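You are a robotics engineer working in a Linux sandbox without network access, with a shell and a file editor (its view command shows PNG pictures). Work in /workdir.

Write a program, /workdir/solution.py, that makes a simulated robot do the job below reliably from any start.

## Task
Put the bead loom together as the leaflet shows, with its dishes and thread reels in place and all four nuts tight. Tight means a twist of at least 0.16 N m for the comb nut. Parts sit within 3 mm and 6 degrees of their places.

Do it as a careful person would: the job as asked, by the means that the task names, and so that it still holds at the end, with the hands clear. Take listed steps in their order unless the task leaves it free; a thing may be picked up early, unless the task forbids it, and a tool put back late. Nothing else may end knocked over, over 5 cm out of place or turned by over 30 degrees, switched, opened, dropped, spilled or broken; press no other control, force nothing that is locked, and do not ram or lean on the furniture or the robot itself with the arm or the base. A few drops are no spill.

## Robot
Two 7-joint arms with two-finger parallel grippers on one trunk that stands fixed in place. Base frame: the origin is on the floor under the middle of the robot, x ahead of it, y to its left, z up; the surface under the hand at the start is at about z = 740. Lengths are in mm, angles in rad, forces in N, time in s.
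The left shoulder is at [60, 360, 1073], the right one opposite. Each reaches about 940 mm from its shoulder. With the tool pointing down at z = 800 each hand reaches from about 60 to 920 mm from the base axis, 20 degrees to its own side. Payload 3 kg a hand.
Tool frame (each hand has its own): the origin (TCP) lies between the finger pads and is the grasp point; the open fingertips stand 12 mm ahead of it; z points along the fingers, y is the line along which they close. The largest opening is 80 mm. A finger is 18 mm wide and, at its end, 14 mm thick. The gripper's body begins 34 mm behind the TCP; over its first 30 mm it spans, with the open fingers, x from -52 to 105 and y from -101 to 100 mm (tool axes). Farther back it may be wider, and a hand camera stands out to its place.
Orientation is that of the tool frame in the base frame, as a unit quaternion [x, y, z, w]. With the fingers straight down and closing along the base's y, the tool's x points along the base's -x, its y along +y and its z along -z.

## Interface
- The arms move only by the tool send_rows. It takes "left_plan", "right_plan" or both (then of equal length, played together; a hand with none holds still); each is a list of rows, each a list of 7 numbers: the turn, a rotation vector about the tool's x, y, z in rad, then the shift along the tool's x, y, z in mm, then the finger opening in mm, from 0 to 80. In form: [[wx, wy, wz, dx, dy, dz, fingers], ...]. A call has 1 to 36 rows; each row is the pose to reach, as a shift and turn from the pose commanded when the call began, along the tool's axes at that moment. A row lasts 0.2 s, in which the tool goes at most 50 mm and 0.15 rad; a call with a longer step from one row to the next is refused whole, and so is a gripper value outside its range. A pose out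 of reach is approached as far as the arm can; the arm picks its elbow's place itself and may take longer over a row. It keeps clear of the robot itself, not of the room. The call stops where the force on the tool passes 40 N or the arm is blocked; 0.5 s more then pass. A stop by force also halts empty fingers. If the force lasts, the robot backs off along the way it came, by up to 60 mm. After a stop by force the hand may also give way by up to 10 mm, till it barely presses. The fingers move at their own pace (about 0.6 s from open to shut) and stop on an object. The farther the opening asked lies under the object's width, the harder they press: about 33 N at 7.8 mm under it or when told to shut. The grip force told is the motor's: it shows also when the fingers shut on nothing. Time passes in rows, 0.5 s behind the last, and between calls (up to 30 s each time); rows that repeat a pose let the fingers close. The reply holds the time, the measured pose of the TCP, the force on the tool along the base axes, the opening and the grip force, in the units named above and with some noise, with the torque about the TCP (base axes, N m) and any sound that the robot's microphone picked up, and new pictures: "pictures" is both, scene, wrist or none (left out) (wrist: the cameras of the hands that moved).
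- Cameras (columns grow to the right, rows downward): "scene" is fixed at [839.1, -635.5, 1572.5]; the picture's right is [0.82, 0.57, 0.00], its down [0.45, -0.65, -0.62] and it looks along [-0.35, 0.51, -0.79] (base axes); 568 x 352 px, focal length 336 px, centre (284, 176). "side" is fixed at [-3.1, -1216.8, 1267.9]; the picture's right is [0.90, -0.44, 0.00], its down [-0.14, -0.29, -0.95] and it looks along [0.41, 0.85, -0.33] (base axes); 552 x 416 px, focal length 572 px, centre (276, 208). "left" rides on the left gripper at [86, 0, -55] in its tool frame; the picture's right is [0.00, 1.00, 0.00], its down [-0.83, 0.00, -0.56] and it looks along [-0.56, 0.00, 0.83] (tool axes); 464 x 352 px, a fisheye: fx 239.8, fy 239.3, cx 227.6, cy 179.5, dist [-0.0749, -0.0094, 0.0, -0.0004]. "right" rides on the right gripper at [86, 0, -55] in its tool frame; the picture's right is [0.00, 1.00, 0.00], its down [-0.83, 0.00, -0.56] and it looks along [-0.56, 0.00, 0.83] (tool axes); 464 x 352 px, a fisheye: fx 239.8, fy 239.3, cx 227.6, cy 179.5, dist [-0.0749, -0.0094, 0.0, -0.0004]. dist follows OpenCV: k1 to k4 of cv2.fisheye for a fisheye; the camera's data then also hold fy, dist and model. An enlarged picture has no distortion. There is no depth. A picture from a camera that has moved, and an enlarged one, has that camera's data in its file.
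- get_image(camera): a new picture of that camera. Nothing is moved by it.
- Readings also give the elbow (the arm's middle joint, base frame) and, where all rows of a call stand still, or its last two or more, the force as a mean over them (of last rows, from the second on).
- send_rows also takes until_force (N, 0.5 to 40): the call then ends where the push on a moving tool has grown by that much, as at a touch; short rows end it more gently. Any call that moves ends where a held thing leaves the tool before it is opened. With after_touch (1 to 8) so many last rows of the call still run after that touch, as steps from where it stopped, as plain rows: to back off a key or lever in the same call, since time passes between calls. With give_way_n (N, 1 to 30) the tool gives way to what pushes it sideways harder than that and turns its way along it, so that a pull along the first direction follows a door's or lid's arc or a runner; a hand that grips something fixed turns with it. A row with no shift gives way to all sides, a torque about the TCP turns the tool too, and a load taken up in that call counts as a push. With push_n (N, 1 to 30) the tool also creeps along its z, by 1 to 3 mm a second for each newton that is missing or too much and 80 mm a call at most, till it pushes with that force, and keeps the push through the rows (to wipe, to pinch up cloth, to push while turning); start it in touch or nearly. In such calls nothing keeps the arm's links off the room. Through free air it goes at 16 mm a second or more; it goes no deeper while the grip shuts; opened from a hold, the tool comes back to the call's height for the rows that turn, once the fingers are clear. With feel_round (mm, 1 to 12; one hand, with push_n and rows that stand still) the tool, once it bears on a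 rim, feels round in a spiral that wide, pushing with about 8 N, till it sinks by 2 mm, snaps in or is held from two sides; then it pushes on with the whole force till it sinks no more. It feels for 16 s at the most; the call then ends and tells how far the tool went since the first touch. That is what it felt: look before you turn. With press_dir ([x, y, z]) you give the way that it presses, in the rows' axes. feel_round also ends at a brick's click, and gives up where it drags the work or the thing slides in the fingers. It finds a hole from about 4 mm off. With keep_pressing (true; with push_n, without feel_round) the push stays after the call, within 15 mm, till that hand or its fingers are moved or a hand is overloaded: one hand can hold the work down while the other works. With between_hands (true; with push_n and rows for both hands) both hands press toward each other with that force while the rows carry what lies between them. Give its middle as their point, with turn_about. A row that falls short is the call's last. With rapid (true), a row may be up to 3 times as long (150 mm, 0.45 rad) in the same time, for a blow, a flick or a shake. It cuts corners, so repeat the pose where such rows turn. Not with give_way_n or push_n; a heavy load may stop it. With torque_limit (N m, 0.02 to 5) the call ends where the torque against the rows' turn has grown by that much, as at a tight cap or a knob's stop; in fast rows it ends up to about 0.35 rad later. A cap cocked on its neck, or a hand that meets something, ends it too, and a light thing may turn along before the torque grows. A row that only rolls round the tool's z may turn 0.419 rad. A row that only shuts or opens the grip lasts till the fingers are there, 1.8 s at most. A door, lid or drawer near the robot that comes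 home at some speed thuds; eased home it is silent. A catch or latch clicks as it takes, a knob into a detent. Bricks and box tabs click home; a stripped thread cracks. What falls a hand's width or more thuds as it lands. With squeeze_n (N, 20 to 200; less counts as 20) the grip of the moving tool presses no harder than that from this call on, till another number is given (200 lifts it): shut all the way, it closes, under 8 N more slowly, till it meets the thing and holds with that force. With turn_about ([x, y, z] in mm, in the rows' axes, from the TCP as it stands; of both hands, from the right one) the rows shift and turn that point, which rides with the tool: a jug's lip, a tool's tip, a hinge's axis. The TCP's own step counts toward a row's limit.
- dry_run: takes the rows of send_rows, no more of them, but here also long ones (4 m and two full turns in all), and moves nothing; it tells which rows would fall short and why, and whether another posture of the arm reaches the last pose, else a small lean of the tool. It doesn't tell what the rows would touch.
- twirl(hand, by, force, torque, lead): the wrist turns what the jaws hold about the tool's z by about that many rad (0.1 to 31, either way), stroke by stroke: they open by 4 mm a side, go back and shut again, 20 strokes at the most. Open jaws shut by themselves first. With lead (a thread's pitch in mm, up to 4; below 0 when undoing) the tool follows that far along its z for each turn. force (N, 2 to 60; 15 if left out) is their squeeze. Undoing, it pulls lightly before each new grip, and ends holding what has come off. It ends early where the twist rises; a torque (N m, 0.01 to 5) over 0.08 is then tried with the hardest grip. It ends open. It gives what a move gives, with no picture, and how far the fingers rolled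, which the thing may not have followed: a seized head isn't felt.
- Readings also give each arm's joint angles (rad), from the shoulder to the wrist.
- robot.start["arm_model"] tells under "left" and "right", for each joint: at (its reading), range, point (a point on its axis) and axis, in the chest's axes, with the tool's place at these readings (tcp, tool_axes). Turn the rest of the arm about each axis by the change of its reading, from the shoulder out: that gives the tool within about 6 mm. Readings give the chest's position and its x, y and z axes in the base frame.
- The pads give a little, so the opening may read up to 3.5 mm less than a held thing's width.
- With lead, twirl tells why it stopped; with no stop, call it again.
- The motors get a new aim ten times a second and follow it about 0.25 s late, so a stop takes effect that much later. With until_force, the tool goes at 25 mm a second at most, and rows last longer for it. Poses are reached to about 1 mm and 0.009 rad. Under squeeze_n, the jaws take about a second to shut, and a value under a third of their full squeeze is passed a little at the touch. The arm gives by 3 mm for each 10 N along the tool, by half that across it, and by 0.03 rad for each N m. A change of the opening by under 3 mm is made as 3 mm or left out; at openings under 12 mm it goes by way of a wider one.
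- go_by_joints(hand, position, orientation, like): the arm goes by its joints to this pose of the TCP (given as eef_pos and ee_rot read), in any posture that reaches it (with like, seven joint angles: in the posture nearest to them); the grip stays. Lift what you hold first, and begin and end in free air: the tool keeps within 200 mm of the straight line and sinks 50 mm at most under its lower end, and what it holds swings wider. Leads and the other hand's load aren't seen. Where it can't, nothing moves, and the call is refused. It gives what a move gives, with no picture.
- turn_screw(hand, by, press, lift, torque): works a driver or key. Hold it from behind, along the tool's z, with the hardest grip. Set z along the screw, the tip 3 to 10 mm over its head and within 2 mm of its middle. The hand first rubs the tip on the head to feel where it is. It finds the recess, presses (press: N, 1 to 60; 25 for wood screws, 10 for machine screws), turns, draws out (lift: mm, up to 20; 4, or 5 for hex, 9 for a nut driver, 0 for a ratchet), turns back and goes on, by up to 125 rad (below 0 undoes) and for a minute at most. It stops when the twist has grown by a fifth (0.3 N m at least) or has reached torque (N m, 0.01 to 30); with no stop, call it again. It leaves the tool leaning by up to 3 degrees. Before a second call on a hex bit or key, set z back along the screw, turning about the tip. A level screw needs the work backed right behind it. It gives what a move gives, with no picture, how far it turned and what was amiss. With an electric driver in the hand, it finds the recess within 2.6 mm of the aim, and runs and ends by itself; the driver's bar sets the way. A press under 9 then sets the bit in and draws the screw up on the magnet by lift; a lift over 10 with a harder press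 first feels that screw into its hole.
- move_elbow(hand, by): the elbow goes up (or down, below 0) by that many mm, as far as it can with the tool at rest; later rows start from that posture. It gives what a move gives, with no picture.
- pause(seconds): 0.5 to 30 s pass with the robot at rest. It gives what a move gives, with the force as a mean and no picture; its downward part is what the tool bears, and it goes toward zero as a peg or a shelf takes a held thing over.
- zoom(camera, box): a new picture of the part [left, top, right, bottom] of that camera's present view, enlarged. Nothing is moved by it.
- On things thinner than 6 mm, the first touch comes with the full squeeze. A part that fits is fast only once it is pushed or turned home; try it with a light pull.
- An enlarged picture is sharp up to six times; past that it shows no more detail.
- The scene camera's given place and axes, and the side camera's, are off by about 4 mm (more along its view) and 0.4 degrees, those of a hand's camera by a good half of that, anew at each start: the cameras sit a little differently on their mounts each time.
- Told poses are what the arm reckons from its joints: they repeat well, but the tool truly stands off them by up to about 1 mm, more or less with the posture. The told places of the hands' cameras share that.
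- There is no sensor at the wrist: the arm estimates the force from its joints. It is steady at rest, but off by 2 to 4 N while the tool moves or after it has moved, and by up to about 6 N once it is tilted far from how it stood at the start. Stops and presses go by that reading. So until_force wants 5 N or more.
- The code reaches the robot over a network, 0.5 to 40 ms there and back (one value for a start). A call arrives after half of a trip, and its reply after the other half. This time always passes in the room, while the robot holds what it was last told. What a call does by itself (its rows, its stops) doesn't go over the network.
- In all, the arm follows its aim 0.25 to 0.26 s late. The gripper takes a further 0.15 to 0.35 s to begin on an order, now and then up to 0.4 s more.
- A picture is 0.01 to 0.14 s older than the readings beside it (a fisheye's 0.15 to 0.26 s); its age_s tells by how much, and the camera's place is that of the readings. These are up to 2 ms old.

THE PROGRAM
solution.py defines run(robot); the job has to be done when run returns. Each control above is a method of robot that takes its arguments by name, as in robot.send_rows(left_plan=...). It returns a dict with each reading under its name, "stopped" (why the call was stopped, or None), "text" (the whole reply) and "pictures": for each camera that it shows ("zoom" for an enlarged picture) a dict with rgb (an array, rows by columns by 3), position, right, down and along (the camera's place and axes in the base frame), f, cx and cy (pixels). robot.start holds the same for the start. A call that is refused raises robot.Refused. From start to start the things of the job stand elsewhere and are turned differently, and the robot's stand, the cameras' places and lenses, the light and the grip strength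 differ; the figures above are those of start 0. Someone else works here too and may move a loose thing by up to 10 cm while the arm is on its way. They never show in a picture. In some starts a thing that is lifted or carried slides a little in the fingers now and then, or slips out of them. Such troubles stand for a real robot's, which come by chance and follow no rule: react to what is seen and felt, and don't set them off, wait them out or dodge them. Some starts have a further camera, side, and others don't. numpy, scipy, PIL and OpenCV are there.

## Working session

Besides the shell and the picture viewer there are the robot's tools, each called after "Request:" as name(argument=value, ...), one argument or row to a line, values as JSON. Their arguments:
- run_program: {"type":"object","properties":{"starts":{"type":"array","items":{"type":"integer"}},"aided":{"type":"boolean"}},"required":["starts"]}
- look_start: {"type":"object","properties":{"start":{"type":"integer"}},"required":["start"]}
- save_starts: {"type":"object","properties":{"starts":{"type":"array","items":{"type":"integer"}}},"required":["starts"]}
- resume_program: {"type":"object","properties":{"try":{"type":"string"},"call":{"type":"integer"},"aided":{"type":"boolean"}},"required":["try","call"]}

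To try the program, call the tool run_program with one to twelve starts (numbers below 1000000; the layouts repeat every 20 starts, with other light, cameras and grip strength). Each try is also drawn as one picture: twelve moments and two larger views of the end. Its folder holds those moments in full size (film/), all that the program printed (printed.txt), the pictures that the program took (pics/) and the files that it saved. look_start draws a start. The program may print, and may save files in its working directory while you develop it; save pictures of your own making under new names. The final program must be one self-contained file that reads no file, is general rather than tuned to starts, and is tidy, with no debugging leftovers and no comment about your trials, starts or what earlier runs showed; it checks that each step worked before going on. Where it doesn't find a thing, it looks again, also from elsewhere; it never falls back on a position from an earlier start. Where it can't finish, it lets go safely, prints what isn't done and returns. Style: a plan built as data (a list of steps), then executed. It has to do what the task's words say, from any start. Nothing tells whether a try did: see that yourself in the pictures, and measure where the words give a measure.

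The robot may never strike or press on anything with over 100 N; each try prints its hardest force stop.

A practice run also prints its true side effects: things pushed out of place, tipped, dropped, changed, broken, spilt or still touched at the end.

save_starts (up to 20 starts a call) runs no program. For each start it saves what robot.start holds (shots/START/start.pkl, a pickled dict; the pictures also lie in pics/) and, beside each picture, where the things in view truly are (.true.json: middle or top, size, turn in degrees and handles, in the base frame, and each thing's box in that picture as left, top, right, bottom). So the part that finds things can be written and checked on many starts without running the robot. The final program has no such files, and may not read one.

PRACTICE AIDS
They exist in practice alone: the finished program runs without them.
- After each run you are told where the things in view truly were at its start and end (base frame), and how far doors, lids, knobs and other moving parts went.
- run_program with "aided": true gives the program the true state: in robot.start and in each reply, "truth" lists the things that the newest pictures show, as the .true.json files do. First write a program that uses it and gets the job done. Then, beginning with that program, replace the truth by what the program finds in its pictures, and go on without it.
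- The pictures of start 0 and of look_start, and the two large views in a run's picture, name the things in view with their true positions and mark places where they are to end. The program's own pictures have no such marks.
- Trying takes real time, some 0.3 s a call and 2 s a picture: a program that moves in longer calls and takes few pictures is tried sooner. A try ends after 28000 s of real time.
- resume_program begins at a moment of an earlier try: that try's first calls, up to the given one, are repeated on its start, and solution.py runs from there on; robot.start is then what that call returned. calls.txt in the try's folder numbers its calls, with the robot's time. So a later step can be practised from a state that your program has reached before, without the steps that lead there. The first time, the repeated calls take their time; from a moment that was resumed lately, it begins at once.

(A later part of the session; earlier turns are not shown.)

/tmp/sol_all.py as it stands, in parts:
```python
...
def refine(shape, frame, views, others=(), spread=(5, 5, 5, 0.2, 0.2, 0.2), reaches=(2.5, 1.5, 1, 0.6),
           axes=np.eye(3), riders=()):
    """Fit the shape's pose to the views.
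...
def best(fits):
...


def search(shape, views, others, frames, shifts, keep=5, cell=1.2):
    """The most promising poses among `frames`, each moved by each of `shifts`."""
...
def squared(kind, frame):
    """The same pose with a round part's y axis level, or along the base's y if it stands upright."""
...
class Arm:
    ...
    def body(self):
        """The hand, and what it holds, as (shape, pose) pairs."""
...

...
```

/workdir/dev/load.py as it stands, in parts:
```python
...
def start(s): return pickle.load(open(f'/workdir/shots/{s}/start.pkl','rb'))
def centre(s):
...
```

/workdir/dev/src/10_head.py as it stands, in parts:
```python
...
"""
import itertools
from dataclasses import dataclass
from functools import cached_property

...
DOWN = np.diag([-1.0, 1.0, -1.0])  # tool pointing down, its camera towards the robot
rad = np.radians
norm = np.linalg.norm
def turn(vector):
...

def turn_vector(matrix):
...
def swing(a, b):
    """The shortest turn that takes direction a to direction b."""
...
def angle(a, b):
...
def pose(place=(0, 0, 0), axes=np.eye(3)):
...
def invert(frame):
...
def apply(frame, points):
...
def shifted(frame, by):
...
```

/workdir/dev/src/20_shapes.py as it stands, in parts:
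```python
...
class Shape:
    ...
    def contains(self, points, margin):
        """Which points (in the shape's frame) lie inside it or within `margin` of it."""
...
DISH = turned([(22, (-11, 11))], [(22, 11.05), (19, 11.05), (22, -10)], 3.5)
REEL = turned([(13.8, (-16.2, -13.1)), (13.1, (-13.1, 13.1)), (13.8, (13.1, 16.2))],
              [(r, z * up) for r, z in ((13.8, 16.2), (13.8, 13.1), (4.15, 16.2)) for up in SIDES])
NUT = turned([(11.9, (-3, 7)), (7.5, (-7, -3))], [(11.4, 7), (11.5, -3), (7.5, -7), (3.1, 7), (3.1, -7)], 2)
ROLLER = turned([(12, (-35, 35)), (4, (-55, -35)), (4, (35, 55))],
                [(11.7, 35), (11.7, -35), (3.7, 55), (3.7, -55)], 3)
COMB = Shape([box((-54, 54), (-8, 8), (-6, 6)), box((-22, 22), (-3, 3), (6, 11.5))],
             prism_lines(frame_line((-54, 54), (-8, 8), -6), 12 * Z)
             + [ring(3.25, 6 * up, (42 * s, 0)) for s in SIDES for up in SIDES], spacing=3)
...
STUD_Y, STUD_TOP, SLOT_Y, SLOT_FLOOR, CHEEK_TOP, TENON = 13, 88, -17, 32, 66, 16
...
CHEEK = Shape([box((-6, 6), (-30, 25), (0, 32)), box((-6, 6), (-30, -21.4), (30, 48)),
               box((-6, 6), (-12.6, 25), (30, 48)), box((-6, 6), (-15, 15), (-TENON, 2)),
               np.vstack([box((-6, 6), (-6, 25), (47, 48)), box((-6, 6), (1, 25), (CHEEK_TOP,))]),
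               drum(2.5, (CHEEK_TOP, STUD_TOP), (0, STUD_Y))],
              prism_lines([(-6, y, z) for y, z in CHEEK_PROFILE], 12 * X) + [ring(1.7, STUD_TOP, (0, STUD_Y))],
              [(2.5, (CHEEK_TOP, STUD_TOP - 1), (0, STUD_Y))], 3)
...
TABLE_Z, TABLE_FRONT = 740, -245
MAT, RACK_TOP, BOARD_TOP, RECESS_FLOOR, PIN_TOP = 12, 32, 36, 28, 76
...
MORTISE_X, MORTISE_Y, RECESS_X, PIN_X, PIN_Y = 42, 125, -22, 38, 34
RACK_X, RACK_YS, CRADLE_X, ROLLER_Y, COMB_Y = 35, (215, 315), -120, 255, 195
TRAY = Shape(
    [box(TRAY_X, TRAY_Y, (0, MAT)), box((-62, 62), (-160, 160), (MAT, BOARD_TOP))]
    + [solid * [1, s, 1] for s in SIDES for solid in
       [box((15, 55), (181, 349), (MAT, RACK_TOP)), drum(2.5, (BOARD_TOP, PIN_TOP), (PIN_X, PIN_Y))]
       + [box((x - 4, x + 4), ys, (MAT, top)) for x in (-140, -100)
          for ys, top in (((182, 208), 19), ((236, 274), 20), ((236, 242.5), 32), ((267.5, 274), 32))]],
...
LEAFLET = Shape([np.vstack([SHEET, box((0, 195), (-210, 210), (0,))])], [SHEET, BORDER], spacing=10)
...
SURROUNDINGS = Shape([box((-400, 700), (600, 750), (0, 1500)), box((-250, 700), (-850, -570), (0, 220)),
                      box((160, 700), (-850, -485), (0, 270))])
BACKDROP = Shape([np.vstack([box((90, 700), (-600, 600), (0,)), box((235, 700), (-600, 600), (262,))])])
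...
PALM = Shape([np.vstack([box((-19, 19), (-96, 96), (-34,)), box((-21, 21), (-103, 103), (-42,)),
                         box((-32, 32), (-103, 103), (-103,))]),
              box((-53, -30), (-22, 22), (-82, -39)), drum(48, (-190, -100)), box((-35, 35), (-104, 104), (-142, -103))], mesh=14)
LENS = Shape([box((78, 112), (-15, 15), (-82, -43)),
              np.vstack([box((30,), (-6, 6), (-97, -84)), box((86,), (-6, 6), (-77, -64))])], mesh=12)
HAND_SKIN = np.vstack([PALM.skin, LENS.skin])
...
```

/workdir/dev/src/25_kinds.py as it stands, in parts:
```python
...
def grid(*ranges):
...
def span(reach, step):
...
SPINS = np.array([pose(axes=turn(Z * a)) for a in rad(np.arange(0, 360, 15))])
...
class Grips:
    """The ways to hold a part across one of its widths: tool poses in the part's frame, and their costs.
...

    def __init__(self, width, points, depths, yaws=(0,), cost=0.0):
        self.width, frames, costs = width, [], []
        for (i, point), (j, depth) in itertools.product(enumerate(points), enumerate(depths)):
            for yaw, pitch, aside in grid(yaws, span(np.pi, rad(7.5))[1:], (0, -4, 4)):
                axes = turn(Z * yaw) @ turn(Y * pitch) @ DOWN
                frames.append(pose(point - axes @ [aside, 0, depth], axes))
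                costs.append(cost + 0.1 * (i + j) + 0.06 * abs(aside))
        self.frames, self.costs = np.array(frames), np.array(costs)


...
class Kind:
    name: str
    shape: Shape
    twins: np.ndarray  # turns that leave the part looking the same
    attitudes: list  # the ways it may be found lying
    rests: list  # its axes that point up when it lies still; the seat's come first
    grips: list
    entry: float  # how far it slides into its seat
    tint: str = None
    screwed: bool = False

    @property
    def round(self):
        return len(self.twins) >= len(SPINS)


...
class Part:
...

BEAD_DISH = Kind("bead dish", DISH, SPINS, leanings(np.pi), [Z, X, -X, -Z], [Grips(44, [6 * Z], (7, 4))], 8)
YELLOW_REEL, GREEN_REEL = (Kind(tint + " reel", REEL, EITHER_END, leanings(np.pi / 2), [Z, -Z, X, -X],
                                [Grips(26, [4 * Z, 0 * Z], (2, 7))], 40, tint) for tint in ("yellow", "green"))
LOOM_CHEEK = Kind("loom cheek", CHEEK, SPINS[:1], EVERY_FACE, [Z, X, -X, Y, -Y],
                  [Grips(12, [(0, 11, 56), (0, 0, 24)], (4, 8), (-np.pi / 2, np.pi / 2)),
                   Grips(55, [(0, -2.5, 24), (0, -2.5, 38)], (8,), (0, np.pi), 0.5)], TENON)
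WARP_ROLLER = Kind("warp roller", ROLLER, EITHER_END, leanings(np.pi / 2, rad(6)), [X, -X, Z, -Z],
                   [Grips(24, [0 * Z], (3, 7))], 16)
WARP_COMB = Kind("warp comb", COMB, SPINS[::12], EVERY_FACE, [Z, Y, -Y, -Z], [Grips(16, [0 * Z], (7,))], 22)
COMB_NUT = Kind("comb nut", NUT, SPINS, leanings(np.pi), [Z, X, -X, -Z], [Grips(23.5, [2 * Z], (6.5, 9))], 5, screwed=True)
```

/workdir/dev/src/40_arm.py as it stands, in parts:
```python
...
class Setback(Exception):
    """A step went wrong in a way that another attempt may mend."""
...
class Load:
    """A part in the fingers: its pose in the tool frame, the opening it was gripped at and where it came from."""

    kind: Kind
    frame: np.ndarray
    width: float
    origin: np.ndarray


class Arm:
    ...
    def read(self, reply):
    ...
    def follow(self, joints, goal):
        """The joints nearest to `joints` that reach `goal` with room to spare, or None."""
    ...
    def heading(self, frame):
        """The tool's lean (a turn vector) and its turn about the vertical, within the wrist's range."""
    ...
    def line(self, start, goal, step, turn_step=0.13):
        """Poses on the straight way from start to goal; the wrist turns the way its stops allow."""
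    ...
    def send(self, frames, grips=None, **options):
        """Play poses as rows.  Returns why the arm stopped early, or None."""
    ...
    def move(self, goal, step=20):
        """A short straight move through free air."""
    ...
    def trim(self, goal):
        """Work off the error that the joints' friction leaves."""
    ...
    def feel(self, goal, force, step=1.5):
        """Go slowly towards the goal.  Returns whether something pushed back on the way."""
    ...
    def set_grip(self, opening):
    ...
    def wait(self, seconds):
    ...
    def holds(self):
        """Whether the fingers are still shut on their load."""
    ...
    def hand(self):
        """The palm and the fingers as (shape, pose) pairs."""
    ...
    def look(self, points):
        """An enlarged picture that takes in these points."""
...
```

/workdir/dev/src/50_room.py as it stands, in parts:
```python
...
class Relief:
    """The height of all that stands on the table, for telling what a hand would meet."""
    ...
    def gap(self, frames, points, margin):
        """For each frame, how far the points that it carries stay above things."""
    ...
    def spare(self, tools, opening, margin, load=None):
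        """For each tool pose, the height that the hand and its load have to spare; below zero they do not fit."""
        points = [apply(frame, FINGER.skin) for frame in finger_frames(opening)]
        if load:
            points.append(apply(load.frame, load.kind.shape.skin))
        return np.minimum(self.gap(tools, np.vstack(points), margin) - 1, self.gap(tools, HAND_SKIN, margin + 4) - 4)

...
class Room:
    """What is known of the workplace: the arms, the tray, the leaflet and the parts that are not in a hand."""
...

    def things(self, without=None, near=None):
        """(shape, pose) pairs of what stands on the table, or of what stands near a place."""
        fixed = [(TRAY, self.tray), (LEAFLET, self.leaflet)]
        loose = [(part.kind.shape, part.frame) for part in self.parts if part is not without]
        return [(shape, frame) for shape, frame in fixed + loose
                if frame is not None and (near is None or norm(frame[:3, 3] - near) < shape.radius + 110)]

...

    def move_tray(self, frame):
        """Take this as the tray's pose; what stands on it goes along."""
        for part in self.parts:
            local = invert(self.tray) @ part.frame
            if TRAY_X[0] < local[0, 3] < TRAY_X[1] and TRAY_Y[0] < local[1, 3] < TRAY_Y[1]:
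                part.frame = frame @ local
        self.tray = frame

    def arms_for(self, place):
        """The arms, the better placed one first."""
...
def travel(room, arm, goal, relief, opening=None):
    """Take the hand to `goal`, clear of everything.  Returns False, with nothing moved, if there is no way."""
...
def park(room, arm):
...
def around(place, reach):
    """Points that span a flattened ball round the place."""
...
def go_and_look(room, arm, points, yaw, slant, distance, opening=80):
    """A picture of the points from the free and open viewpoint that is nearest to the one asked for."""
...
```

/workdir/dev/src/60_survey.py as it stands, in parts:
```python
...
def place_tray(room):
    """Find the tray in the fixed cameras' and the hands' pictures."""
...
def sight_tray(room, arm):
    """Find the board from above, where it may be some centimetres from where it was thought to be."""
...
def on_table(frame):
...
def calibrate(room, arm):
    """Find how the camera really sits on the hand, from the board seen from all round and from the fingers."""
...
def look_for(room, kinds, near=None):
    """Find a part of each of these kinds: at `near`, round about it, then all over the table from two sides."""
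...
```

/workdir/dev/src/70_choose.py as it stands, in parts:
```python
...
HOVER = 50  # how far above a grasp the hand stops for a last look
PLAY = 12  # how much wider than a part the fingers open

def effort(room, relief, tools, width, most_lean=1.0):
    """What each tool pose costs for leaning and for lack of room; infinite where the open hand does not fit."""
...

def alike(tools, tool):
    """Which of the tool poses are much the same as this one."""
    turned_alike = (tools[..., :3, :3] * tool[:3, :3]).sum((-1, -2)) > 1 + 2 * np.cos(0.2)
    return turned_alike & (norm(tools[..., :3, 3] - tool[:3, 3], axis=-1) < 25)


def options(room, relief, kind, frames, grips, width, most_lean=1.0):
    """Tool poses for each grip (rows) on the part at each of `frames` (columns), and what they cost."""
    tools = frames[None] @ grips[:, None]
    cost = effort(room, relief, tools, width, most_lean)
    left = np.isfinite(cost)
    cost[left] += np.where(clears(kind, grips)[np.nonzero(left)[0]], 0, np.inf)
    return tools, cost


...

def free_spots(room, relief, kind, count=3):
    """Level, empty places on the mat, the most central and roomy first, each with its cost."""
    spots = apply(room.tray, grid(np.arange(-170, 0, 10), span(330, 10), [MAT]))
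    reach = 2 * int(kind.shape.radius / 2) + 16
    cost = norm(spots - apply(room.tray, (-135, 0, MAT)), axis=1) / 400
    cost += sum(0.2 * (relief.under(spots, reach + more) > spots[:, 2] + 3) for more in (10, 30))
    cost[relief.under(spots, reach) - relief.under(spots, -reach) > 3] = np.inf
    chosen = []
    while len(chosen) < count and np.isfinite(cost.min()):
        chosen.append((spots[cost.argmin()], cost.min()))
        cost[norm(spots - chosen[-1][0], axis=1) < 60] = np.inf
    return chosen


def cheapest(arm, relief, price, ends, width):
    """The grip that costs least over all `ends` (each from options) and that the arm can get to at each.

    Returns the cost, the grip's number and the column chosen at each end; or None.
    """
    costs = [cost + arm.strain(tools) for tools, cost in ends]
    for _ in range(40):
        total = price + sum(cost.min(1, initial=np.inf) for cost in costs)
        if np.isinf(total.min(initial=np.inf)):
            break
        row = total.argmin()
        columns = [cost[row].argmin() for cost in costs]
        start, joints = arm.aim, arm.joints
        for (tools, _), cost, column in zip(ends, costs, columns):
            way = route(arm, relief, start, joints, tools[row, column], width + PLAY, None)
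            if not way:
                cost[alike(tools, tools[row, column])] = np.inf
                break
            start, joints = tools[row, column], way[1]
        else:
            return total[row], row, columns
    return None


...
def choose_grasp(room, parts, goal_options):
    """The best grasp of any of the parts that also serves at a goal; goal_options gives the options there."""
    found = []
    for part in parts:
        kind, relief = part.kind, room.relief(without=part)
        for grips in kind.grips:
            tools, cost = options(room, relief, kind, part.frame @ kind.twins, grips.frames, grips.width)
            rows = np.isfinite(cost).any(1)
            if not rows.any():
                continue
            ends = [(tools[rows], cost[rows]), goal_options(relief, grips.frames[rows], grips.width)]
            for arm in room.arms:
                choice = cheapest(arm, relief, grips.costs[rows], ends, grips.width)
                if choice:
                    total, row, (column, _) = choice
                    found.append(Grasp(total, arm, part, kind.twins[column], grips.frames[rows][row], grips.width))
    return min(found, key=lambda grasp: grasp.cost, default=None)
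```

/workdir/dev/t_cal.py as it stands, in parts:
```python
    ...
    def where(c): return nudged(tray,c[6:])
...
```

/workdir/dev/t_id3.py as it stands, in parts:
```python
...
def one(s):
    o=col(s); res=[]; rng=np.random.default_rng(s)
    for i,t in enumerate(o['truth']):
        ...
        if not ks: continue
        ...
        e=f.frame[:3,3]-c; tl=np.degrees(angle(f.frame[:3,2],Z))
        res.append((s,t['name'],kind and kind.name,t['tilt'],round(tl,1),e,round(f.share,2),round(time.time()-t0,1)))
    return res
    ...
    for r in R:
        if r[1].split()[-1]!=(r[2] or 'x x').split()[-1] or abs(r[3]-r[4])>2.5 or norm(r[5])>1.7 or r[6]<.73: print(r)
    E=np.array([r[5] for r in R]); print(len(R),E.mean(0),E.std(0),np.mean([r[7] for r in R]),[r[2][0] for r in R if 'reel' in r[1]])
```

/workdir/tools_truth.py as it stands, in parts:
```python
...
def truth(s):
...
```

```bash
cd /workdir/dev; python - <<'E'
p='src/25_kinds.py'; s=open(p).read()
s=s.replace('''    def __init__(self, width, points, depths, yaws=(0,), cost=0.0):
''','''    def __init__(self, shape, width, points, depths, yaws=(0,), cost=0.0):
''')
s=s.replace('''                frames.append(pose(point - axes @ [aside, 0, depth], axes))
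                costs.append(cost + 0.1 * (i + j) + 0.06 * abs(aside))
''','''                tool = pose(point - axes @ [aside, 0, depth], axes)
                if not any(body.contains(apply(invert(tool), shape.skin), 3).any() for body in (PALM, LENS)):
                    frames.append(tool)
                    costs.append(cost + 0.1 * (i + j) + 0.06 * abs(aside))
''')
s=s.replace("Grips(44,","Grips(DISH, 44,").replace("Grips(26,","Grips(REEL, 26,").replace("Grips(12,","Grips(CHEEK, 12,").replace("Grips(55,","Grips(CHEEK, 55,").replace("Grips(24,","Grips(ROLLER, 24,").replace("Grips(16,","Grips(COMB, 16,").replace("Grips(23.5,","Grips(NUT, 23.5,")
s=s.replace('''[Grips(NUT, 23.5, [2 * Z], (6.5, 9))], 5, screwed=True)''','''[Grips(NUT, 23.5, [2 * Z], (6.5, 9))], 5,
                screwed=True)''')
open(p,'w').write(s)
p='src/70_choose.py'; s=open(p).read()
old=s[s.index('def options('):s.index('def free_spots(')]
s=s.replace(old,'''def options(room, relief, frames, grips, width, most_lean=1.0):
    """Tool poses for each grip (rows) on a part at each of `frames` (columns), and what they cost."""
    tools = frames[None] @ grips[:, None]
    return tools, effort(room, relief, tools, width, most_lean)


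def seat_options(room, kind, seat, relief, grips, width):
    return options(room, relief, room.tray @ seat @ kind.twins, grips, width, 0.05 if kind.screwed else 1.0)


def rest_options(room, kind, rest, relief, grips, width):
    """The options for setting a part down on the mat so that it comes to lie with its axis `rest` upwards."""
    closing, corners, frames, prices = grips[0, :3, 1], kind.shape.corners, [], []
    heights = corners @ rest - (corners @ rest).min()
    foot = np.ptp(corners[heights < 1] @ np.cross(closing, rest)) / 2
    steady = min(rad(25), 0.6 * np.arctan2(foot, heights.max() / 2))
    spots = free_spots(room, relief, kind)
    for tip in np.linspace(-steady, steady, 7) if abs(closing @ rest) < 0.2 else ():
        axes = swing(rest, Z) @ turn(closing * tip)
        for (spot, price), spin in itertools.product(spots, SPINS[::2]):
            frames.append(pose(spot - Z * (corners @ axes[2]).min(), spin[:3, :3] @ axes))
            prices.append(price + 8 * tip ** 2)
    tools, cost = options(room, relief, np.reshape(frames, (-1, 4, 4)), grips, width)
    return tools, cost + prices


''')
s=s.replace("options(room, relief, kind, part.frame @ kind.twins,","options(room, relief, part.frame @ kind.twins,")
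s+='''
def choose_goal(arm, relief, goal_options, grip, width):
    """The best tool pose among the goal's options for a part that is held by this grip, and its cost; or None."""
    tools, cost = goal_options(relief, grip[None], width)
    choice = cheapest(arm, relief, np.zeros(1), [(tools, cost)], width)
    return choice and (tools[0, choice[2][0]], choice[0])

'''
open(p,'w').write(s)
p='src/10_head.py'; s=open(p).read()
s=s.replace("from functools import cached_property","from functools import cached_property, partial")
open(p,'w').write(s)
E
cat > src/75_handle.py <<'E'
# ------------------------------------------------------------------ handling

PITCH, TWIST = 0.8, 0.24  # the studs' thread, and the twist in N m that a nut is turned to


class Lost(Setback):
    """A part is not where it was thought to be."""

    def __init__(self, kind, place):
        super().__init__(f"the {kind.name} has to be looked for")
        self.kind, self.place = kind, place


def lose(room, part):
    room.parts.remove(part)
    return Lost(part.kind, part.frame[:3, 3])


def refit(room, part, views):
    """Measure the part anew in views of the place where it should be."""
    shape, others = part.kind.shape, room.things(part, part.frame[:3, 3])
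    level = max(part.kind.rests @ part.frame[2, :3]) > np.cos(0.01)
    tilt = 0.002 if level else 0.03
    fit = refine(shape, part.frame, views, others, (2, 2, 1.5, tilt, tilt, 0.03))
    latest = refine(shape, fit.frame, views[-1:], others, (0.3, 0.3, 0.3, 0.002, 0.002, 0.002), (0.6,))
    if min(fit.share, latest.share + 0.1) < CLEAR_FIT:
        raise lose(room, part)
    part.frame = fit.frame


def take(room, grasp):
    """Look at the part once more, grip it and lift it."""
    arm, part, opening = grasp.arm, grasp.part, grasp.width + PLAY
    goal = part.frame @ grasp.twin @ grasp.grip
    points = apply(part.frame, part.kind.shape.corners * (1 + 7 / part.kind.shape.radius))
    views = [go_and_look(room, arm, points, arm.heading(goal)[1], 0.12, 130 + part.kind.shape.radius, opening)]
    if not travel(room, arm, shifted(goal, Z * HOVER), room.relief(), opening):
        room.failed.append(goal)
        raise Setback(f"the {arm.name} hand does not get over the {part.kind.name}")
    refit(room, part, views + [arm.look(points)])
    goal = part.frame @ grasp.twin @ grasp.grip
    arm.move(shifted(goal, Z * (HOVER - 5)))
    if not arm.feel(goal, 9, 5):
        arm.trim(goal)
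        arm.set_grip(0)
    if abs(arm.opening - grasp.width + 1) > 3:
        room.failed.append(goal)
        arm.set_grip(opening)
        raise lose(room, part)
    held = invert(arm.tool) @ part.frame @ grasp.twin
    held = pose(axes=swing(held[:3, :3] @ grasp.grip[:3, 1], Y)) @ held
    held[1, 3] -= apply(held, grasp.grip[:3, 3])[1]
    room.parts.remove(part)
    arm.load = Load(part.kind, held, grasp.width, part.frame @ grasp.twin)
    arm.move(shifted(arm.aim, Z * 24), 6)


def measure_load(arm):
    """See how the part lies in the fingers; it may have slid or turned between them."""
    load, shape = arm.load, arm.load.kind.shape
    view = arm.look(apply(arm.tool @ load.frame, shape.corners * (1 + 8 / shape.radius)))
    if not arm.holds():
        raise Setback(f"the {load.kind.name} is no longer in the fingers")
    view.blockers, axes = arm.hand(), arm.tool[:3, :3]
    fit = refine(shape, arm.tool @ load.frame, [view], (), (0.4, 0.3, 0.4, 0.004, 0.006, 0.004), (1.5, 1, 0.6), axes)
    frames = [arm.tool @ pose(axes=turn(Y * a)) @ load.frame for a in span(0.7, 0.05)]
    shifts = grid(span(10, 1), [0], span(10, 1)) @ axes.T
    slid = best(refine(shape, frame, [view], (), (3, 0.3, 3, 0.01, 0.1, 0.01), axes=axes)
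                for frame in search(shape, [view], (), frames, shifts))
    if slid.evidence > fit.evidence + 0.6:
        fit = slid
    load.frame = invert(arm.tool) @ fit.frame
    return fit.share > 0.45


def measure_tray(room, arm, seat):
    """Measure the board, with what is already built on it, round about a seat."""
    place = apply(room.tray, seat[:3, 3])
    view = arm.look(np.vstack([around(place, 45), around(np.r_[place[:2], TABLE_Z + BOARD_TOP], 55)]))
    riders = [(part.kind.shape, invert(room.tray) @ part.frame) for part in room.parts
              if part.seated and norm(part.frame[:3, 3] - place) < 130]
    fit = refine(TRAY, on_table(room.tray), [view], room.things(near=place), (3, 3, 1, 0.002, 0.002, 0.015),
                 (4, 2.5, 1.5, 1, 0.6), riders=riders)
    if fit.share < 0.5:
        sight_tray(room, arm)
        raise Setback("the board had to be found anew")
    room.move_tray(fit.frame)


def slide_in(arm, goal, entry):
    """Lower the load until the tool is at `goal`, feeling for the way in.  Returns whether it got there."""
    def home():
        return arm.holds() and arm.tool[2, 3] - goal[2, 3] < min(3, entry / 2)

    mouth = shifted(goal, Z * (entry + 4))
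    arm.move(mouth, 10)
    arm.trim(mouth)
    for force in (6, 12):
        arm.feel(shifted(arm.aim, Z * (goal[2, 3] - 3 - arm.aim[2, 3])), force)
        if home() or not arm.holds():
            return home()
    arm.send([arm.aim] * 3, push_n=10, feel_round=3, press_dir=[*map(float, -arm.aim[2, :3])])
    arm.aim = arm.tool
    return home()


def let_go(room, arm):
    """Open the fingers and draw the hand up.  Returns the part as it was left."""
    part = Part(arm.load.kind, arm.tool @ arm.load.frame)
    arm.set_grip(arm.load.width + PLAY - 2)
    arm.load = None
    room.parts.append(part)
    arm.move(shifted(arm.aim, Z * HOVER), 10)
    return part


def bring(room, arm, goal_options, height, before_lowering=lambda: None):
    """Carry the load to `height` over its best goal, until it is seen to lie in the fingers as planned.

    Returns the tool's pose at the goal, or None if the load can't be put there as it is held.
    """
    for _ in range(3):
        relief, planned = room.relief(), arm.load.frame
        choice = choose_goal(arm, relief, goal_options, invert(planned), arm.load.width)
        if not choice:
            return None
        if not travel(room, arm, shifted(choice[0], Z * height), relief):
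            room.failed.append(choice[0])
            continue
        if not measure_load(arm):
            return None
        goal = choice[0] @ planned @ invert(arm.load.frame)
        if norm(goal[:3, 3] - choice[0][:3, 3]) < 2.5 and alike(goal, choice[0]):
            return goal
    return None


def set_down(room, arm):
    """Put the load down on the mat, as near to upright as its hold allows, or else back where it came from."""
    load = arm.load
    for rest in load.kind.rests:
        choice = choose_goal(arm, room.relief(), partial(rest_options, room, load.kind, rest), invert(load.frame), load.width)
        if choice and travel(room, arm, shifted(choice[0], Z * 25), room.relief()):
            goal = choice[0]
            break
    else:
        goal = load.origin @ invert(load.frame)
        if not travel(room, arm, shifted(goal, Z * 25), room.relief()):
            raise Setback(f"there is no place for the {load.kind.name}")
    arm.feel(shifted(goal, -6 * Z), 6, 2)
    if not arm.holds():
        raise Setback(f"the {load.kind.name} is no longer in the fingers")
    return let_go(room, arm)


def at_seat(room, part, seat):
    """Whether the part lies in this seat, well within the limits of 3 mm and 6 degrees."""
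    seats = room.tray @ seat @ part.kind.twins
    turns = np.array([turn_vector(invert(frame) @ part.frame) for frame in seats])
    tilts = norm(turns[:, :2] if part.kind.round else turns, axis=1)[norm(turns, axis=1) < 0.5]
    return norm(seats[0, :3, 3] - part.frame[:3, 3]) < 2.4 and tilts.min(initial=1) < rad(4.5)


def confirm(room, arm, part, seat):
    """Check by sight that the part has stayed in its seat."""
    shape = part.kind.shape
    view = arm.look(apply(part.frame, shape.corners * (1 + 8 / shape.radius)))
    fit = refine(shape, room.tray @ seat, [view], room.things(part, part.frame[:3, 3]), (1.5, 1.5, 1.5, 0.02, 0.02, 0.03))
    part.frame = fit.frame
    if fit.share < 0.5 or not at_seat(room, part, seat):
        raise lose(room, part)


def twirl(arm, by):
    """Turn the nut between the fingers down its stud.  Returns whether the twist rose to TWIST."""
    reply = arm.read(arm.robot.twirl(hand=arm.name, by=by, force=20, torque=TWIST, lead=PITCH))
    arm.aim, arm.grip = arm.tool, arm.opening
    return "rose to the torque" in (reply["stopped"] or "")

E
cat > src/80_plan.py <<'E'
# ----------------------------------------------------------------- the steps
# A step's action makes one attempt and returns whether the step is done.

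def find_loom(room, step):
    """Find the tray, measure both hand cameras against it and note what its racks hold."""
    if room.tray is None:
        room.table = room.tray = place_tray(room)
        room.parts = [Part(kind, room.tray @ place) for kind, place in RACKED]
    sight_tray(room, room.arms_for(room.tray[:3, 3])[0])
    for arm in sorted(room.arms, key=lambda arm: arm.parked):
        calibrate(room, arm)
    room.table = room.tray
    return True


def find_parts(room, step):
    look_for(room, missing(room))
    return not missing(room)


def missing(room):
    """The kinds of part that the plan needs and that are neither known on the table nor in a hand."""
    known = [thing.kind for thing in room.parts + [arm.load for arm in room.arms if arm.load]]
    return list((Counter(step.kind for step in PLAN if step.action is fit_part) - Counter(known)).elements())


def pick_for(room, step):
    """Take a part in such a way that it can be seated or, failing that, set down in a better position."""
    parts = [part for part in room.parts if part.kind is step.kind and not part.seated]
    goals = [partial(seat_options, room, step.kind, step.seat)]
    goals += [partial(rest_options, room, step.kind, rest) for rest in step.kind.rests]
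    for goal_options in goals:
        grasp = choose_grasp(room, parts, goal_options)
        if grasp:
            take(room, grasp)
            return grasp.arm
    raise lose(room, parts[0])


def fit_part(room, step):
    """Get a part of the step's kind into the step's seat."""
    kind, arm = step.kind, next((arm for arm in room.arms if arm.load), None)
    if arm is None:
        loose = [part for part in room.parts if part.kind is kind and not part.seated]
        for part in loose:
            if at_seat(room, part, step.seat):
                part.frame, part.seated = room.tray @ step.seat, True
                return True
        if not loose:
            look_for(room, missing(room))
            return False
        arm = pick_for(room, step)
    tray = room.tray
    goal = arm.load.jams < 2 and bring(room, arm, partial(seat_options, room, kind, step.seat), kind.entry + 22)
    if goal is None or goal is False:
        raise lose(room, set_down(room, arm))
    measure_tray(room, arm, step.seat)
    if not slide_in(arm, room.tray @ invert(tray) @ goal, kind.entry):
        arm.load.jams += 1
        raise Setback(f"the {kind.name} did not go in")
    if kind.screwed:
        twirl(arm, 3)
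    part = let_go(room, arm)
    confirm(room, arm, part, step.seat)
    part.frame, part.seated = room.tray @ step.seat, True
    return True


def tighten(room, step):
    """Turn the nut that stands on the step's stud down until it is tight."""
    nut = min((part for part in room.parts if part.kind is step.kind),
              key=lambda part: norm(part.frame[:3, 3] - apply(room.tray, step.seat[:3, 3])))
    relief, grip, width = room.relief(without=nut), pose(15 * Z, DOWN), step.kind.grips[0].width
    choices = [(arm, choose_goal(arm, relief, partial(seat_options, room, step.kind, step.seat), grip, width))
               for arm in sorted(room.arms, key=lambda arm: arm.parked)]
    arm = next((arm for arm, choice in choices if choice
                and travel(room, arm, shifted(choice[0], Z * 35), room.relief(), width + PLAY)), None)
    if arm is None:
        raise Setback("no hand gets to the nut")
    measure_tray(room, arm, step.seat)
    place = apply(room.tray @ step.seat, grip[:3, 3])
    if arm.feel(pose(place, arm.aim[:3, :3]), 9, 5):
        raise Setback("the fingers met something on their way to the nut")
    for _ in range(5):
        goal = pose(place, turn(Z * arm.heading(arm.tool)[1]) @ DOWN)
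        arm.move(goal)
        arm.trim(goal)
        if twirl(arm, 25):
            break
    else:
        raise Setback("the nut does not get tight")
    arm.move(shifted(arm.aim, Z * HOVER), 10)
    confirm(room, arm, nut, step.seat)
    nut.frame = room.tray @ step.seat
    return True


def clear_hands(room, step=None):
    for arm in room.arms:
        if arm.load:
            set_down(room, arm)
        if not arm.parked:
            park(room, arm)
    return True


# ------------------------------------------------------------------ the plan

@dataclass
class Step:
    title: str
    action: Callable
    kind: Kind = None
    seat: np.ndarray = None  # the part's pose in the tray's frame
    attempts: int = 12


def cheek_at(x, y, z):
    """A cheek's pose with its slot towards the nearer end of the board."""
    return pose((x, y, z), np.diag([-np.sign(y), -np.sign(y), 1.0]))


ENDS = (("left", 1), ("right", -1))
CORNERS = [(f"{row} {end}", x, s) for end, s in ENDS for row, x in (("far", MORTISE_X), ("near", -MORTISE_X))]
CROSSWISE = turn(Y * np.pi / 2)
STUDS_Y, COMB_Z = MORTISE_Y - STUD_Y, BOARD_TOP + CHEEK_TOP + 6
NUT_Z = COMB_Z + 13

RACKED = [entry for _, s in ENDS for entry in
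          [(LOOM_CHEEK, cheek_at(RACK_X, y * s, RACK_TOP)) for y in RACK_YS]
          + [(WARP_ROLLER, pose((CRADLE_X, ROLLER_Y * s, 32), CROSSWISE)), (WARP_COMB, pose((CRADLE_X, COMB_Y * s, 25)))]]

PLAN = [
    Step("find the board", find_loom, attempts=3),
    Step("find the loose parts", find_parts, attempts=2),
    *[Step(f"{end} dish", fit_part, BEAD_DISH, pose((RECESS_X, PIN_Y * s, RECESS_FLOOR + 11))) for end, s in ENDS],
    Step("yellow reel on the left pin", fit_part, YELLOW_REEL, pose((PIN_X, PIN_Y, BOARD_TOP + 16.2))),
    Step("green reel on the right pin", fit_part, GREEN_REEL, pose((PIN_X, -PIN_Y, BOARD_TOP + 16.2))),
    *[Step(f"{corner} cheek", fit_part, LOOM_CHEEK, cheek_at(x, MORTISE_Y * s, BOARD_TOP)) for corner, x, s in CORNERS],
    *[Step(f"{end} roller", fit_part, WARP_ROLLER, pose((0, (MORTISE_Y - SLOT_Y) * s, BOARD_TOP + SLOT_FLOOR + 4), CROSSWISE))
      for end, s in ENDS],
    *[Step(f"{end} comb", fit_part, WARP_COMB, pose((0, STUDS_Y * s, COMB_Z))) for end, s in ENDS],
    *[step for corner, x, s in CORNERS for step in (
        Step(f"{corner} nut on its stud", fit_part, COMB_NUT, pose((x, STUDS_Y * s, NUT_Z + 5))),
        Step(f"{corner} nut tight", tighten, COMB_NUT, pose((x, STUDS_Y * s, NUT_Z)), attempts=3))],
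    Step("hands clear", clear_hands, attempts=3),
]


def recover(room, setback):
    """After a setback: notice a part that has left the fingers, and find a lost part again."""
    for arm in room.arms:
        if arm.load:
            arm.wait(1.5)
            if not arm.holds():
                setback, arm.load = Lost(arm.load.kind, apply(arm.tool, arm.load.frame[:3, 3])), None
    if isinstance(setback, Lost):
        look_for(room, [setback.kind], setback.place)


def carry_out(room, step):
    setback = None
    for _ in range(step.attempts):
        try:
            if setback:
                setback, pending = None, setback
                recover(room, pending)
            if step.action(room, step):
                return True
        except (Setback, room.robot.Refused) as trouble:
            print(f"{step.title}: {trouble}")
            setback = trouble
    return False


def run(robot):
    room = Room(robot)
    for number, step in enumerate(PLAN):
        if not carry_out(room, step):
            if room.tray is not None:
                carry_out(room, PLAN[-1])
            print("Not done: " + "; ".join(rest.title for rest in PLAN[number:]))
            return
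    print("The loom is put together.")
E
python - <<'E'
p='src/10_head.py'; s=open(p).read()
s=s.replace("import itertools\n","import itertools\nfrom collections import Counter\n").replace("from functools import cached_property, partial\n","from functools import cached_property, partial\nfrom typing import Callable\n")
open(p,'w').write(s)
p='src/40_arm.py'; s=open(p).read()
s=s.replace("    origin: np.ndarray\n","    origin: np.ndarray\n    jams: int = 0\n")
open(p,'w').write(s)
E
cat > t_plan.py <<'E'
"""offline: plan every layout from truth"""
from load import *; from sol import *
import time
from multiprocessing import Pool
L=pickle.load(open('dev/leaf.pkl','rb'))
class R: pass
def setup(s):
    r=R(); r.start=start(s); room=Room(r); room.table=room.tray=T=pose((*centre(s),740))
    room.leaflet=on_table(L[s]) if s in L else T@pose((125,0,0))
    room.parts=[Part(k,T@p) for k,p in RACKED]; reels=[YELLOW_REEL,GREEN_REEL]
    for t in sorted(truth(s),key=lambda t:-t['centre'][1]):
        n=t['name'].split()[-1]
        if n not in('dish','reel','nut'): continue
        k={'dish':BEAD_DISH,'nut':COMB_NUT}.get(n) or reels.pop(0)
        p=apply(invert(T),t['centre']); tilt=rad(t['tilt'] or 0)
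        d=min([(abs(p[0]+200),np.pi),(abs(p[0]-80),0),(abs(p[1]-370),np.pi/2),(abs(p[1]+370),-np.pi/2)])[1]
        room.parts.append(Part(k,squared(k,pose(t['centre'],turn(Z*d)@turn(Y*tilt)))))
    for a in room.arms:
        home=pose((500,380*a.side,1220),DOWN); j=a.joints
        for f in a.line(a.aim,home,50): j=a.follow(j,f) if a.follow(j,f) is not None else j
        a.joints,a.aim=j,home
    return room
def lean(t): return f'{np.degrees(np.arccos(-t[2,2])):.0f}'
def one(s):
    room=setup(s); out=[]; t0=time.time()
    for st in PLAN:
        if st.action is not fit_part: continue
        txt=''
        for att in range(4):
            parts=[p for p in room.parts if p.kind is st.kind and not p.seated]
            goals=[partial(seat_options,room,st.kind,st.seat)]+[partial(rest_options,room,st.kind,r) for r in st.kind.rests]
            for gi,g in enumerate(goals):
                G=choose_grasp(room,parts,g)
                if G: break
            if not G: txt+='FAIL'+str(apply(invert(room.tray),parts[0].frame[:3,3]).round()); G=R(); G.part=parts[0]; break
            tool,c=choose_goal(G.arm,room.relief(G.part),g,G.grip,G.width)
            txt+=f"{G.arm.name[0]}{G.cost:.1f}({lean(G.part.frame@G.twin@G.grip)},{lean(tool)})"
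            if gi==0: break
            f=tool@invert(G.grip); r=st.kind.rests[gi-1]; txt+=f'~{gi}[{np.degrees(angle(f[:3,:3]@r,Z)):.0f}]'
            ax=swing(f[:3,:3]@r,Z)@f[:3,:3]
            G.part.frame=squared(st.kind,pose((*f[:2,3],752-(st.kind.shape.corners@ax[2]).min()),ax))
        G.part.frame,G.part.seated=room.tray@st.seat,True
        out.append(st.kind.name.split()[-1][:2]+':'+txt)
    return f'{s} {time.time()-t0:.0f}s '+' '.join(out)
if __name__=='__main__':
    with Pool(2) as p:
        for r in p.imap(one,[int(a) for a in sys.argv[1:]]): print(r,flush=True)
E
time OMP_NUM_THREADS=1 OPENBLAS_NUM_THREADS=1 python t_plan.py 0 3
```

```text
0 13s di:l0.2(19,8) di:r0.2(8,8) re:l0.7(15,15) re:r0.1(0,0) ch:l0.0(0,0) ch:l0.0(0,0) ch:r0.0(0,0) ch:r0.0(0,0) ro:l1.0(0,0) ro:r1.6(15,15) co:l0.2(0,0) co:r0.2(0,0) nu:l0.0(0,0) nu:r0.0(0,0) nu:r0.2(0,0) nu:r1.5(22,37)~1[0]r0.0(0,0)
3 16s di:l0.0(0,0) di:l0.1(10,8) re:l0.0(0,0) re:l1.7(45,37)~1[8]r0.0(0,0) ch:l0.0(0,0) ch:l0.0(0,0) ch:r0.0(0,0) ch:r0.0(0,0) ro:l1.4(15,15) ro:r1.1(8,8) co:l0.2(0,0) co:r0.2(0,0) nu:l0.0(0,0) nu:r0.0(0,0) nu:l0.6(0,0) nu:l2.8(23,42)~1[25]r0.0(0,0)
real	0m16.871s
user	0m26.016s
sys	0m2.187s
```

```bash
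cd /workdir/dev; OMP_NUM_THREADS=1 OPENBLAS_NUM_THREADS=1 python t_plan.py 1 2 4 5 6 7 8 9 10 11 12 13 14 15 16 17 18 19 | sed 's/ch:[lr]0.[0-9](0,0) //g; s/co:[lr]0.[0-9](0,0) //g; s/(0,0)//g'
```

```text
1 11s di:l0.1 di:r0.2(15,8) re:l0.2(8,8) re:r0.3(8,8) ch:r0.2(8,8) ro:l1.0 ro:r1.6(15,15) nu:l0.1 nu:l0.0 nu:r0.4 nu:l0.5
2 14s di:r0.1 di:l0.1 re:l0.1 re:r0.0 ro:l1.0 ro:r1.6(15,15) nu:l0.0 nu:r0.0 nu:r0.0 nu:r0.0
4 12s di:l0.0 di:r0.4 re:r0.1 re:r0.2 ro:r1.0 ro:r1.7(15,15) nu:l0.0 nu:r0.0 nu:r1.0(30,0) nu:r3.1(23,42)~1[25]l0.0
5 14s di:l0.0 di:r0.2(22,8) re:r0.2 re:l0.2(8,8) ro:l1.0 ro:r1.6(15,15) nu:l0.0 nu:r0.1 nu:l1.4(23,23)~1[0]r0.0 nu:FAIL[  -4. -252.   19.]
6 14s di:r0.2(10,8) di:l0.2(19,8) re:r0.0 re:l0.1 ro:l1.0 ro:r1.6(15,15) nu:l0.0 nu:r0.0 nu:r0.0 nu:r0.0
7 17s di:r0.1 di:l0.1(10,8) re:l0.4(8,8) re:r0.1 ro:l1.0 ro:r1.6(15,15) nu:r0.0 nu:l0.1 nu:r1.0(23,23)~1[0]r0.0 nu:r2.0(23,14)~1[8]r0.0
8 20s di:l0.1 di:r0.2 re:l0.1 re:r0.0 ro:l1.0 ro:r1.6(15,15) nu:r0.2 nu:r1.7(50,0) nu:r0.5~1[0]r0.0 nu:r1.1(23,23)~1[0]r0.0
9 11s di:r0.1 di:l0.2(17,8) re:r0.1 re:r0.3 ro:l1.0 ro:r1.6(15,15) nu:l0.1 nu:r0.4 nu:l1.7(33,0) nu:r1.7(50,0)
10 15s di:l0.2(8,8) di:r0.3(8,8) re:l0.4(15,15) re:r0.0 ro:r1.5(15,15) ro:l1.1 nu:l0.2 nu:r0.2 nu:l0.8(15,15)~1[0]r0.0 nu:r1.8(5,44)~1[8]l0.0
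11 12s di:r0.1 di:l0.8(10,23) re:l0.3(8,8) re:FAIL[-223.  -67.   13.] ro:l1.0 ro:r1.6(15,15) nu:l0.0 nu:l0.0 nu:r1.6(15,15)~1[0]r0.0 nu:l1.9(45,28)~1[17]r0.0
12 12s di:l0.0 di:l0.1 re:l1.7(23,51)~1[16]l0.1(8,8) re:r0.3 ro:l1.0 ro:r1.5(15,15) nu:l0.0 nu:l0.3 nu:r0.8 nu:FAIL[ 92. 170.   7.]
13 12s di:r0.0 di:l0.1 re:l0.1(8,8) re:l0.4(15,15) ro:l1.0 ro:r1.6(15,15) nu:l0.0 nu:r0.1 nu:l0.1 nu:l0.1
14 12s di:r0.0 di:l0.2 re:r0.1 re:r0.1 ro:l1.0 ro:r1.6(15,15) nu:l0.1 nu:r0.1 nu:r0.2 nu:r0.4
15 10s di:r0.0 di:r0.4(21,8) re:l0.1 re:r0.3 ro:l1.4(15,15) ro:r1.1(8,8) nu:r0.1 nu:l0.3 nu:FAIL[  1. 239.  19.] nu:FAIL[-211. -359.   11.]
16 10s di:l0.0 di:l0.2(15,8) re:l0.1 re:r0.8(23,23) ro:l1.3(15,15) ro:r1.1 nu:l0.0 nu:l0.4 nu:r0.2 nu:r1.8(50,0)
17 10s di:l0.1 di:l0.1(10,8) re:l0.2 re:l0.2 ro:l1.4(15,15) ro:l1.1 nu:l0.2 nu:r0.6 nu:r0.5 nu:l0.7
18 12s di:l0.0 di:r0.0 re:r2.4(23,51)~1[16]l0.0 re:r0.5(8,8) ro:r1.0 ro:r1.7(15,15) nu:l0.0 nu:l0.0 nu:r0.2 nu:l0.5
19 12s di:l0.3(8,8) di:r0.5(8,8) re:l0.1 re:l0.1(8,8) ro:l1.0 ro:r1.6(15,15) nu:r0.2 nu:r0.1 nu:r0.1 nu:r0.1
```

```bash
cd /workdir/dev; python - <<'E'
p='src/70_choose.py'; s=open(p).read()
old=s[s.index('PLAY = 12'):s.index('def alike(')]
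s=s.replace(old,'''PLAYS = (12, 8, 5)  # how much wider than a part the fingers open, by the room there is


def effort(room, relief, tools, width):
    """What each tool pose costs for leaning and for lack of room; infinite where the open hand does not fit."""
    lean, roll = np.arccos(np.clip(-tools[..., 2, 2], -1, 1)), np.abs(tools[..., 2, 1])
    cost = np.where((lean < 1) & (roll < 0.25), lean ** 2 + 4 * roll, np.inf)
    for margin, play, penalty in ((2, PLAYS[-1], np.inf), (4, PLAYS[1], 0.6), (8, PLAYS[0], 0.3), (14, PLAYS[0], 0.15)):
        left = np.isfinite(cost)
        spare = relief.spare(tools[left], width + play, margin)
        cost[left] += np.where(spare < 0, penalty, np.clip(0.1 - 0.05 * spare, 0, 1))
    for failed in room.failed:
        cost += 0.7 * alike(tools, failed)
    return cost


def opening_at(relief, tool, width):
    """How far the fingers can open round a part of this width."""
    return width + next((play for play in PLAYS if relief.spare(tool[None], width + play, 4)[0] > 0), PLAYS[-1])


''')
s=s.replace("def options(room, relief, frames, grips, width, most_lean=1.0):","def options(room, relief, frames, grips, width):").replace("effort(room, relief, tools, width, most_lean)","effort(room, relief, tools, width)").replace(", width, 0.05 if kind.screwed else 1.0)",", width)")
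s=s.replace("width + PLAY, None)","width + PLAYS[0], None)")
s=s.replace('''                    total, row, (column, _) = choice
''','''                    total, row, (column, end) = choice
                    total += norm(ends[1][0][row, end, :3, 3] - part.frame[:3, 3]) / 500
''')
open(p,'w').write(s)
p='src/25_kinds.py'; s=open(p).read()
s=s.replace(",\n                screwed=True)",")").replace("    screwed: bool = False\n","")
open(p,'w').write(s)
p='src/50_room.py'; s=open(p).read()
s=s.replace("self.gap(tools, HAND_SKIN, margin + 4) - 4","self.gap(tools, HAND_SKIN, margin + 2) - 3")
open(p,'w').write(s)
p='src/20_shapes.py'; s=open(p).read()
s=s.replace("(-142, -103))], mesh=14)","(-142, -103))], mesh=11)")
open(p,'w').write(s)
p='src/75_handle.py'; s=open(p).read()
s=s.replace('''    arm, part, opening = grasp.arm, grasp.part, grasp.width + PLAY
    goal = part.frame @ grasp.twin @ grasp.grip
''','''    arm, part = grasp.arm, grasp.part
    goal = part.frame @ grasp.twin @ grasp.grip
    opening = opening_at(room.relief(without=part), goal, grasp.width)
''')
s=s.replace("arm.set_grip(arm.load.width + PLAY - 2)","arm.set_grip(opening_at(room.relief(), arm.tool, arm.load.width))")
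open(p,'w').write(s)
p='src/80_plan.py'; s=open(p).read()
s=s.replace('''    if kind.screwed:
        twirl(arm, 3)
''','')
s=s.replace('''    relief, grip, width = room.relief(without=nut), pose(15 * Z, DOWN), step.kind.grips[0].width''','''    relief, grip, width = room.relief(without=nut), pose(15 * Z, DOWN), step.kind.grips[0].width''').replace("width + PLAY)), None)","width + PLAYS[0])), None)")
old=s[s.index('def pick_for('):s.index('def fit_part(')]
s=s.replace(old,'''def pick_up(room, parts, seat=None):
    """Take one of the parts so that it can be seated or, failing that, set down in a better position."""
    kind = parts[0].kind
    goals = [] if seat is None else [partial(seat_options, room, kind, seat)]
    for goal_options in goals + [partial(rest_options, room, kind, rest) for rest in kind.rests]:
        grasp = choose_grasp(room, parts, goal_options)
        if grasp:
            take(room, grasp)
            return grasp.arm
    raise lose(room, parts[0])


def free_nuts(room, step):
    """Move any nut that the built-up loom would box in out onto the open mat."""
    def tightness(nut, things):
        relief, grips = Relief(room.bounds() + things), nut.kind.grips[0]
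        return (options(room, relief, nut.frame @ SPINS, grips.frames, grips.width)[1].min(1) + grips.costs).min()

    for arm in room.arms:
        if arm.load:
            raise lose(room, set_down(room, arm))
    nuts = [part for part in room.parts if part.kind is step.kind]
    built = [(later.kind.shape, room.tray @ later.seat) for later in PLAN if later.action is fit_part]
    for nut in nuts:
        others = [(NUT, other.frame) for other in nuts if other is not nut]
        if tightness(nut, room.fixtures() + built + others) > max(1.3, tightness(nut, room.things(without=nut)) + 0.3):
            raise lose(room, set_down(room, pick_up(room, [nut])))
    return True


''')
s=s.replace("arm = pick_for(room, step)","arm = pick_up(room, loose, step.seat)")
s=s.replace('''    *[Step(f"{corner} cheek",''','''    Step("nuts out of the loom's way", free_nuts, COMB_NUT),
    *[Step(f"{corner} cheek",''')
open(p,'w').write(s)
p='src/50_room.py'; s=open(p).read()
old=s[s.index('    def things('):s.index('    def move_tray(')]
s=s.replace(old,'''    def bounds(self):
        return [(SURROUNDINGS, self.table)] + [(BACKDROP, self.table)] * (self.leaflet is None)

    def fixtures(self):
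        return [(TRAY, self.tray)] + [(LEAFLET, self.leaflet)] * (self.leaflet is not None)

    def things(self, without=None, near=None):
        """(shape, pose) pairs of what stands on the table, or of what stands near a place."""
        things = self.fixtures() + [(part.kind.shape, part.frame) for part in self.parts if part is not without]
        return [(shape, frame) for shape, frame in things if near is None or norm(frame[:3, 3] - near) < shape.radius + 110]

    def relief(self, without=None):
        return Relief(self.bounds() + self.things(without))

''')
open(p,'w').write(s)

s=open('t_id3.py').read()
s=s.replace("round(time.time()-t0,1)))","round(time.time()-t0,1),f.frame))").replace("    E=np.array","    pickle.dump([(r[0],r[2],r[8]) for r in R],open('dev/fits.pkl','wb'))\n    E=np.array").replace("print(r)","print(r[:8])")
open('t_id3.py','w').write(s)
s=open('t_plan.py').read()
s=s.replace("    for a in room.arms:\n","""    F=[f for f in pickle.load(open('dev/fits.pkl','rb')) if f[0]==s]
    if F: room.parts=room.parts[:8]+[Part({k.name:k for k in (BEAD_DISH,YELLOW_REEL,GREEN_REEL,COMB_NUT)}[n],f) for _,n,f in F]
    for a in room.arms:
""")
s=s.replace("        if st.action is not fit_part: continue\n","""        if st.action is free_nuts:
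            def pick_up_(room,parts,seat=None):
                for r in parts[0].kind.rests:
                    g=partial(rest_options,room,parts[0].kind,r); G=choose_grasp(room,parts,g)
                    if G: break
                tool,c=choose_goal(G.arm,room.relief(G.part),g,G.grip,G.width); f=tool@invert(G.grip)
                out.append(f"MOVE{apply(invert(room.tray),G.part.frame[:3,3]).round()}{G.cost:.1f}")
                ax=swing(f[:3,:3]@r,Z)@f[:3,:3]; G.part.frame=squared(st.kind,pose((*f[:2,3],752-(st.kind.shape.corners@ax[2]).min()),ax))
                raise Setback
            sol.pick_up=pick_up_
            for _ in range(4):
                try: free_nuts(room,st); break
                except Setback: pass
        if st.action is not fit_part: continue
""")
open('t_plan.py','w').write(s)
E
export OMP_NUM_THREADS=1 OPENBLAS_NUM_THREADS=1; python t_id3.py >/dev/null; python t_plan.py `seq 0 19` | sed -E 's/\(0,0\)//g; s/[a-z][a-z]:[lr][01]\.[0-9](\([0-9,]*\))?( |$)/. /g'
```

```text
0 14s . . . . . . . . . . . . . . . nu:r2.1(22,37)
1 15s . . . . . . . . . . . . . . . . 
2 18s . . . . . . . . . . . . . . . . 
3 18s . . re:l2.2(45,37)~1[8]l0.4 . . . . . . . . . . . . nu:l3.7(22,51)~1[17]r0.4
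4 15s . . . . . . . . . . . . . . nu:r2.3(7,23) nu:r4.2(15,50)~1[25]l0.4
5 21s . . . . MOVE[  -4. -252.   19.]1.0 . . . . . . . . . . . . 
6 19s . . . . . . . . . . . . . . . . 
7 20s . . . . . . . . . . . . . . . . 
8 17s . . . . . . . . . . . . . . . nu:r2.0(36,15)
9 16s . . . . . . . . . . . . . . . nu:l2.1(11,23)
10 17s . . . . . . . . . . . . . . . nu:r2.0(14,45)
11 16s . . re:r3.0(38,28)~1[24]r0.4 . . . . . . . . . . . . nu:l2.0(45,45)
12 21s . . . re:l2.6(22,51)~1[16]l0.5(8,8) MOVE[ 93. 170.   7.]1.4 . . . . . . . . . . . . 
13 22s . . . . . . . . . . . . . . . . 
14 21s . . . . . . . . . . . . . . . . 
15 20s . . . . MOVE[  1. 239.  19.]1.3 . . . . . . . . . . . nu:l3.0(45,45)
16 18s . . . . . . . . . . . . . . . nu:r2.0(35,15)
17 18s . . . . . . . . . . . . . . . . 
18 22s . . re:r3.0(23,51)~1[16]l0.4 . . . . . . . . . . . . . 
19 22s . . . . . . . . . . . . . . . . 
```

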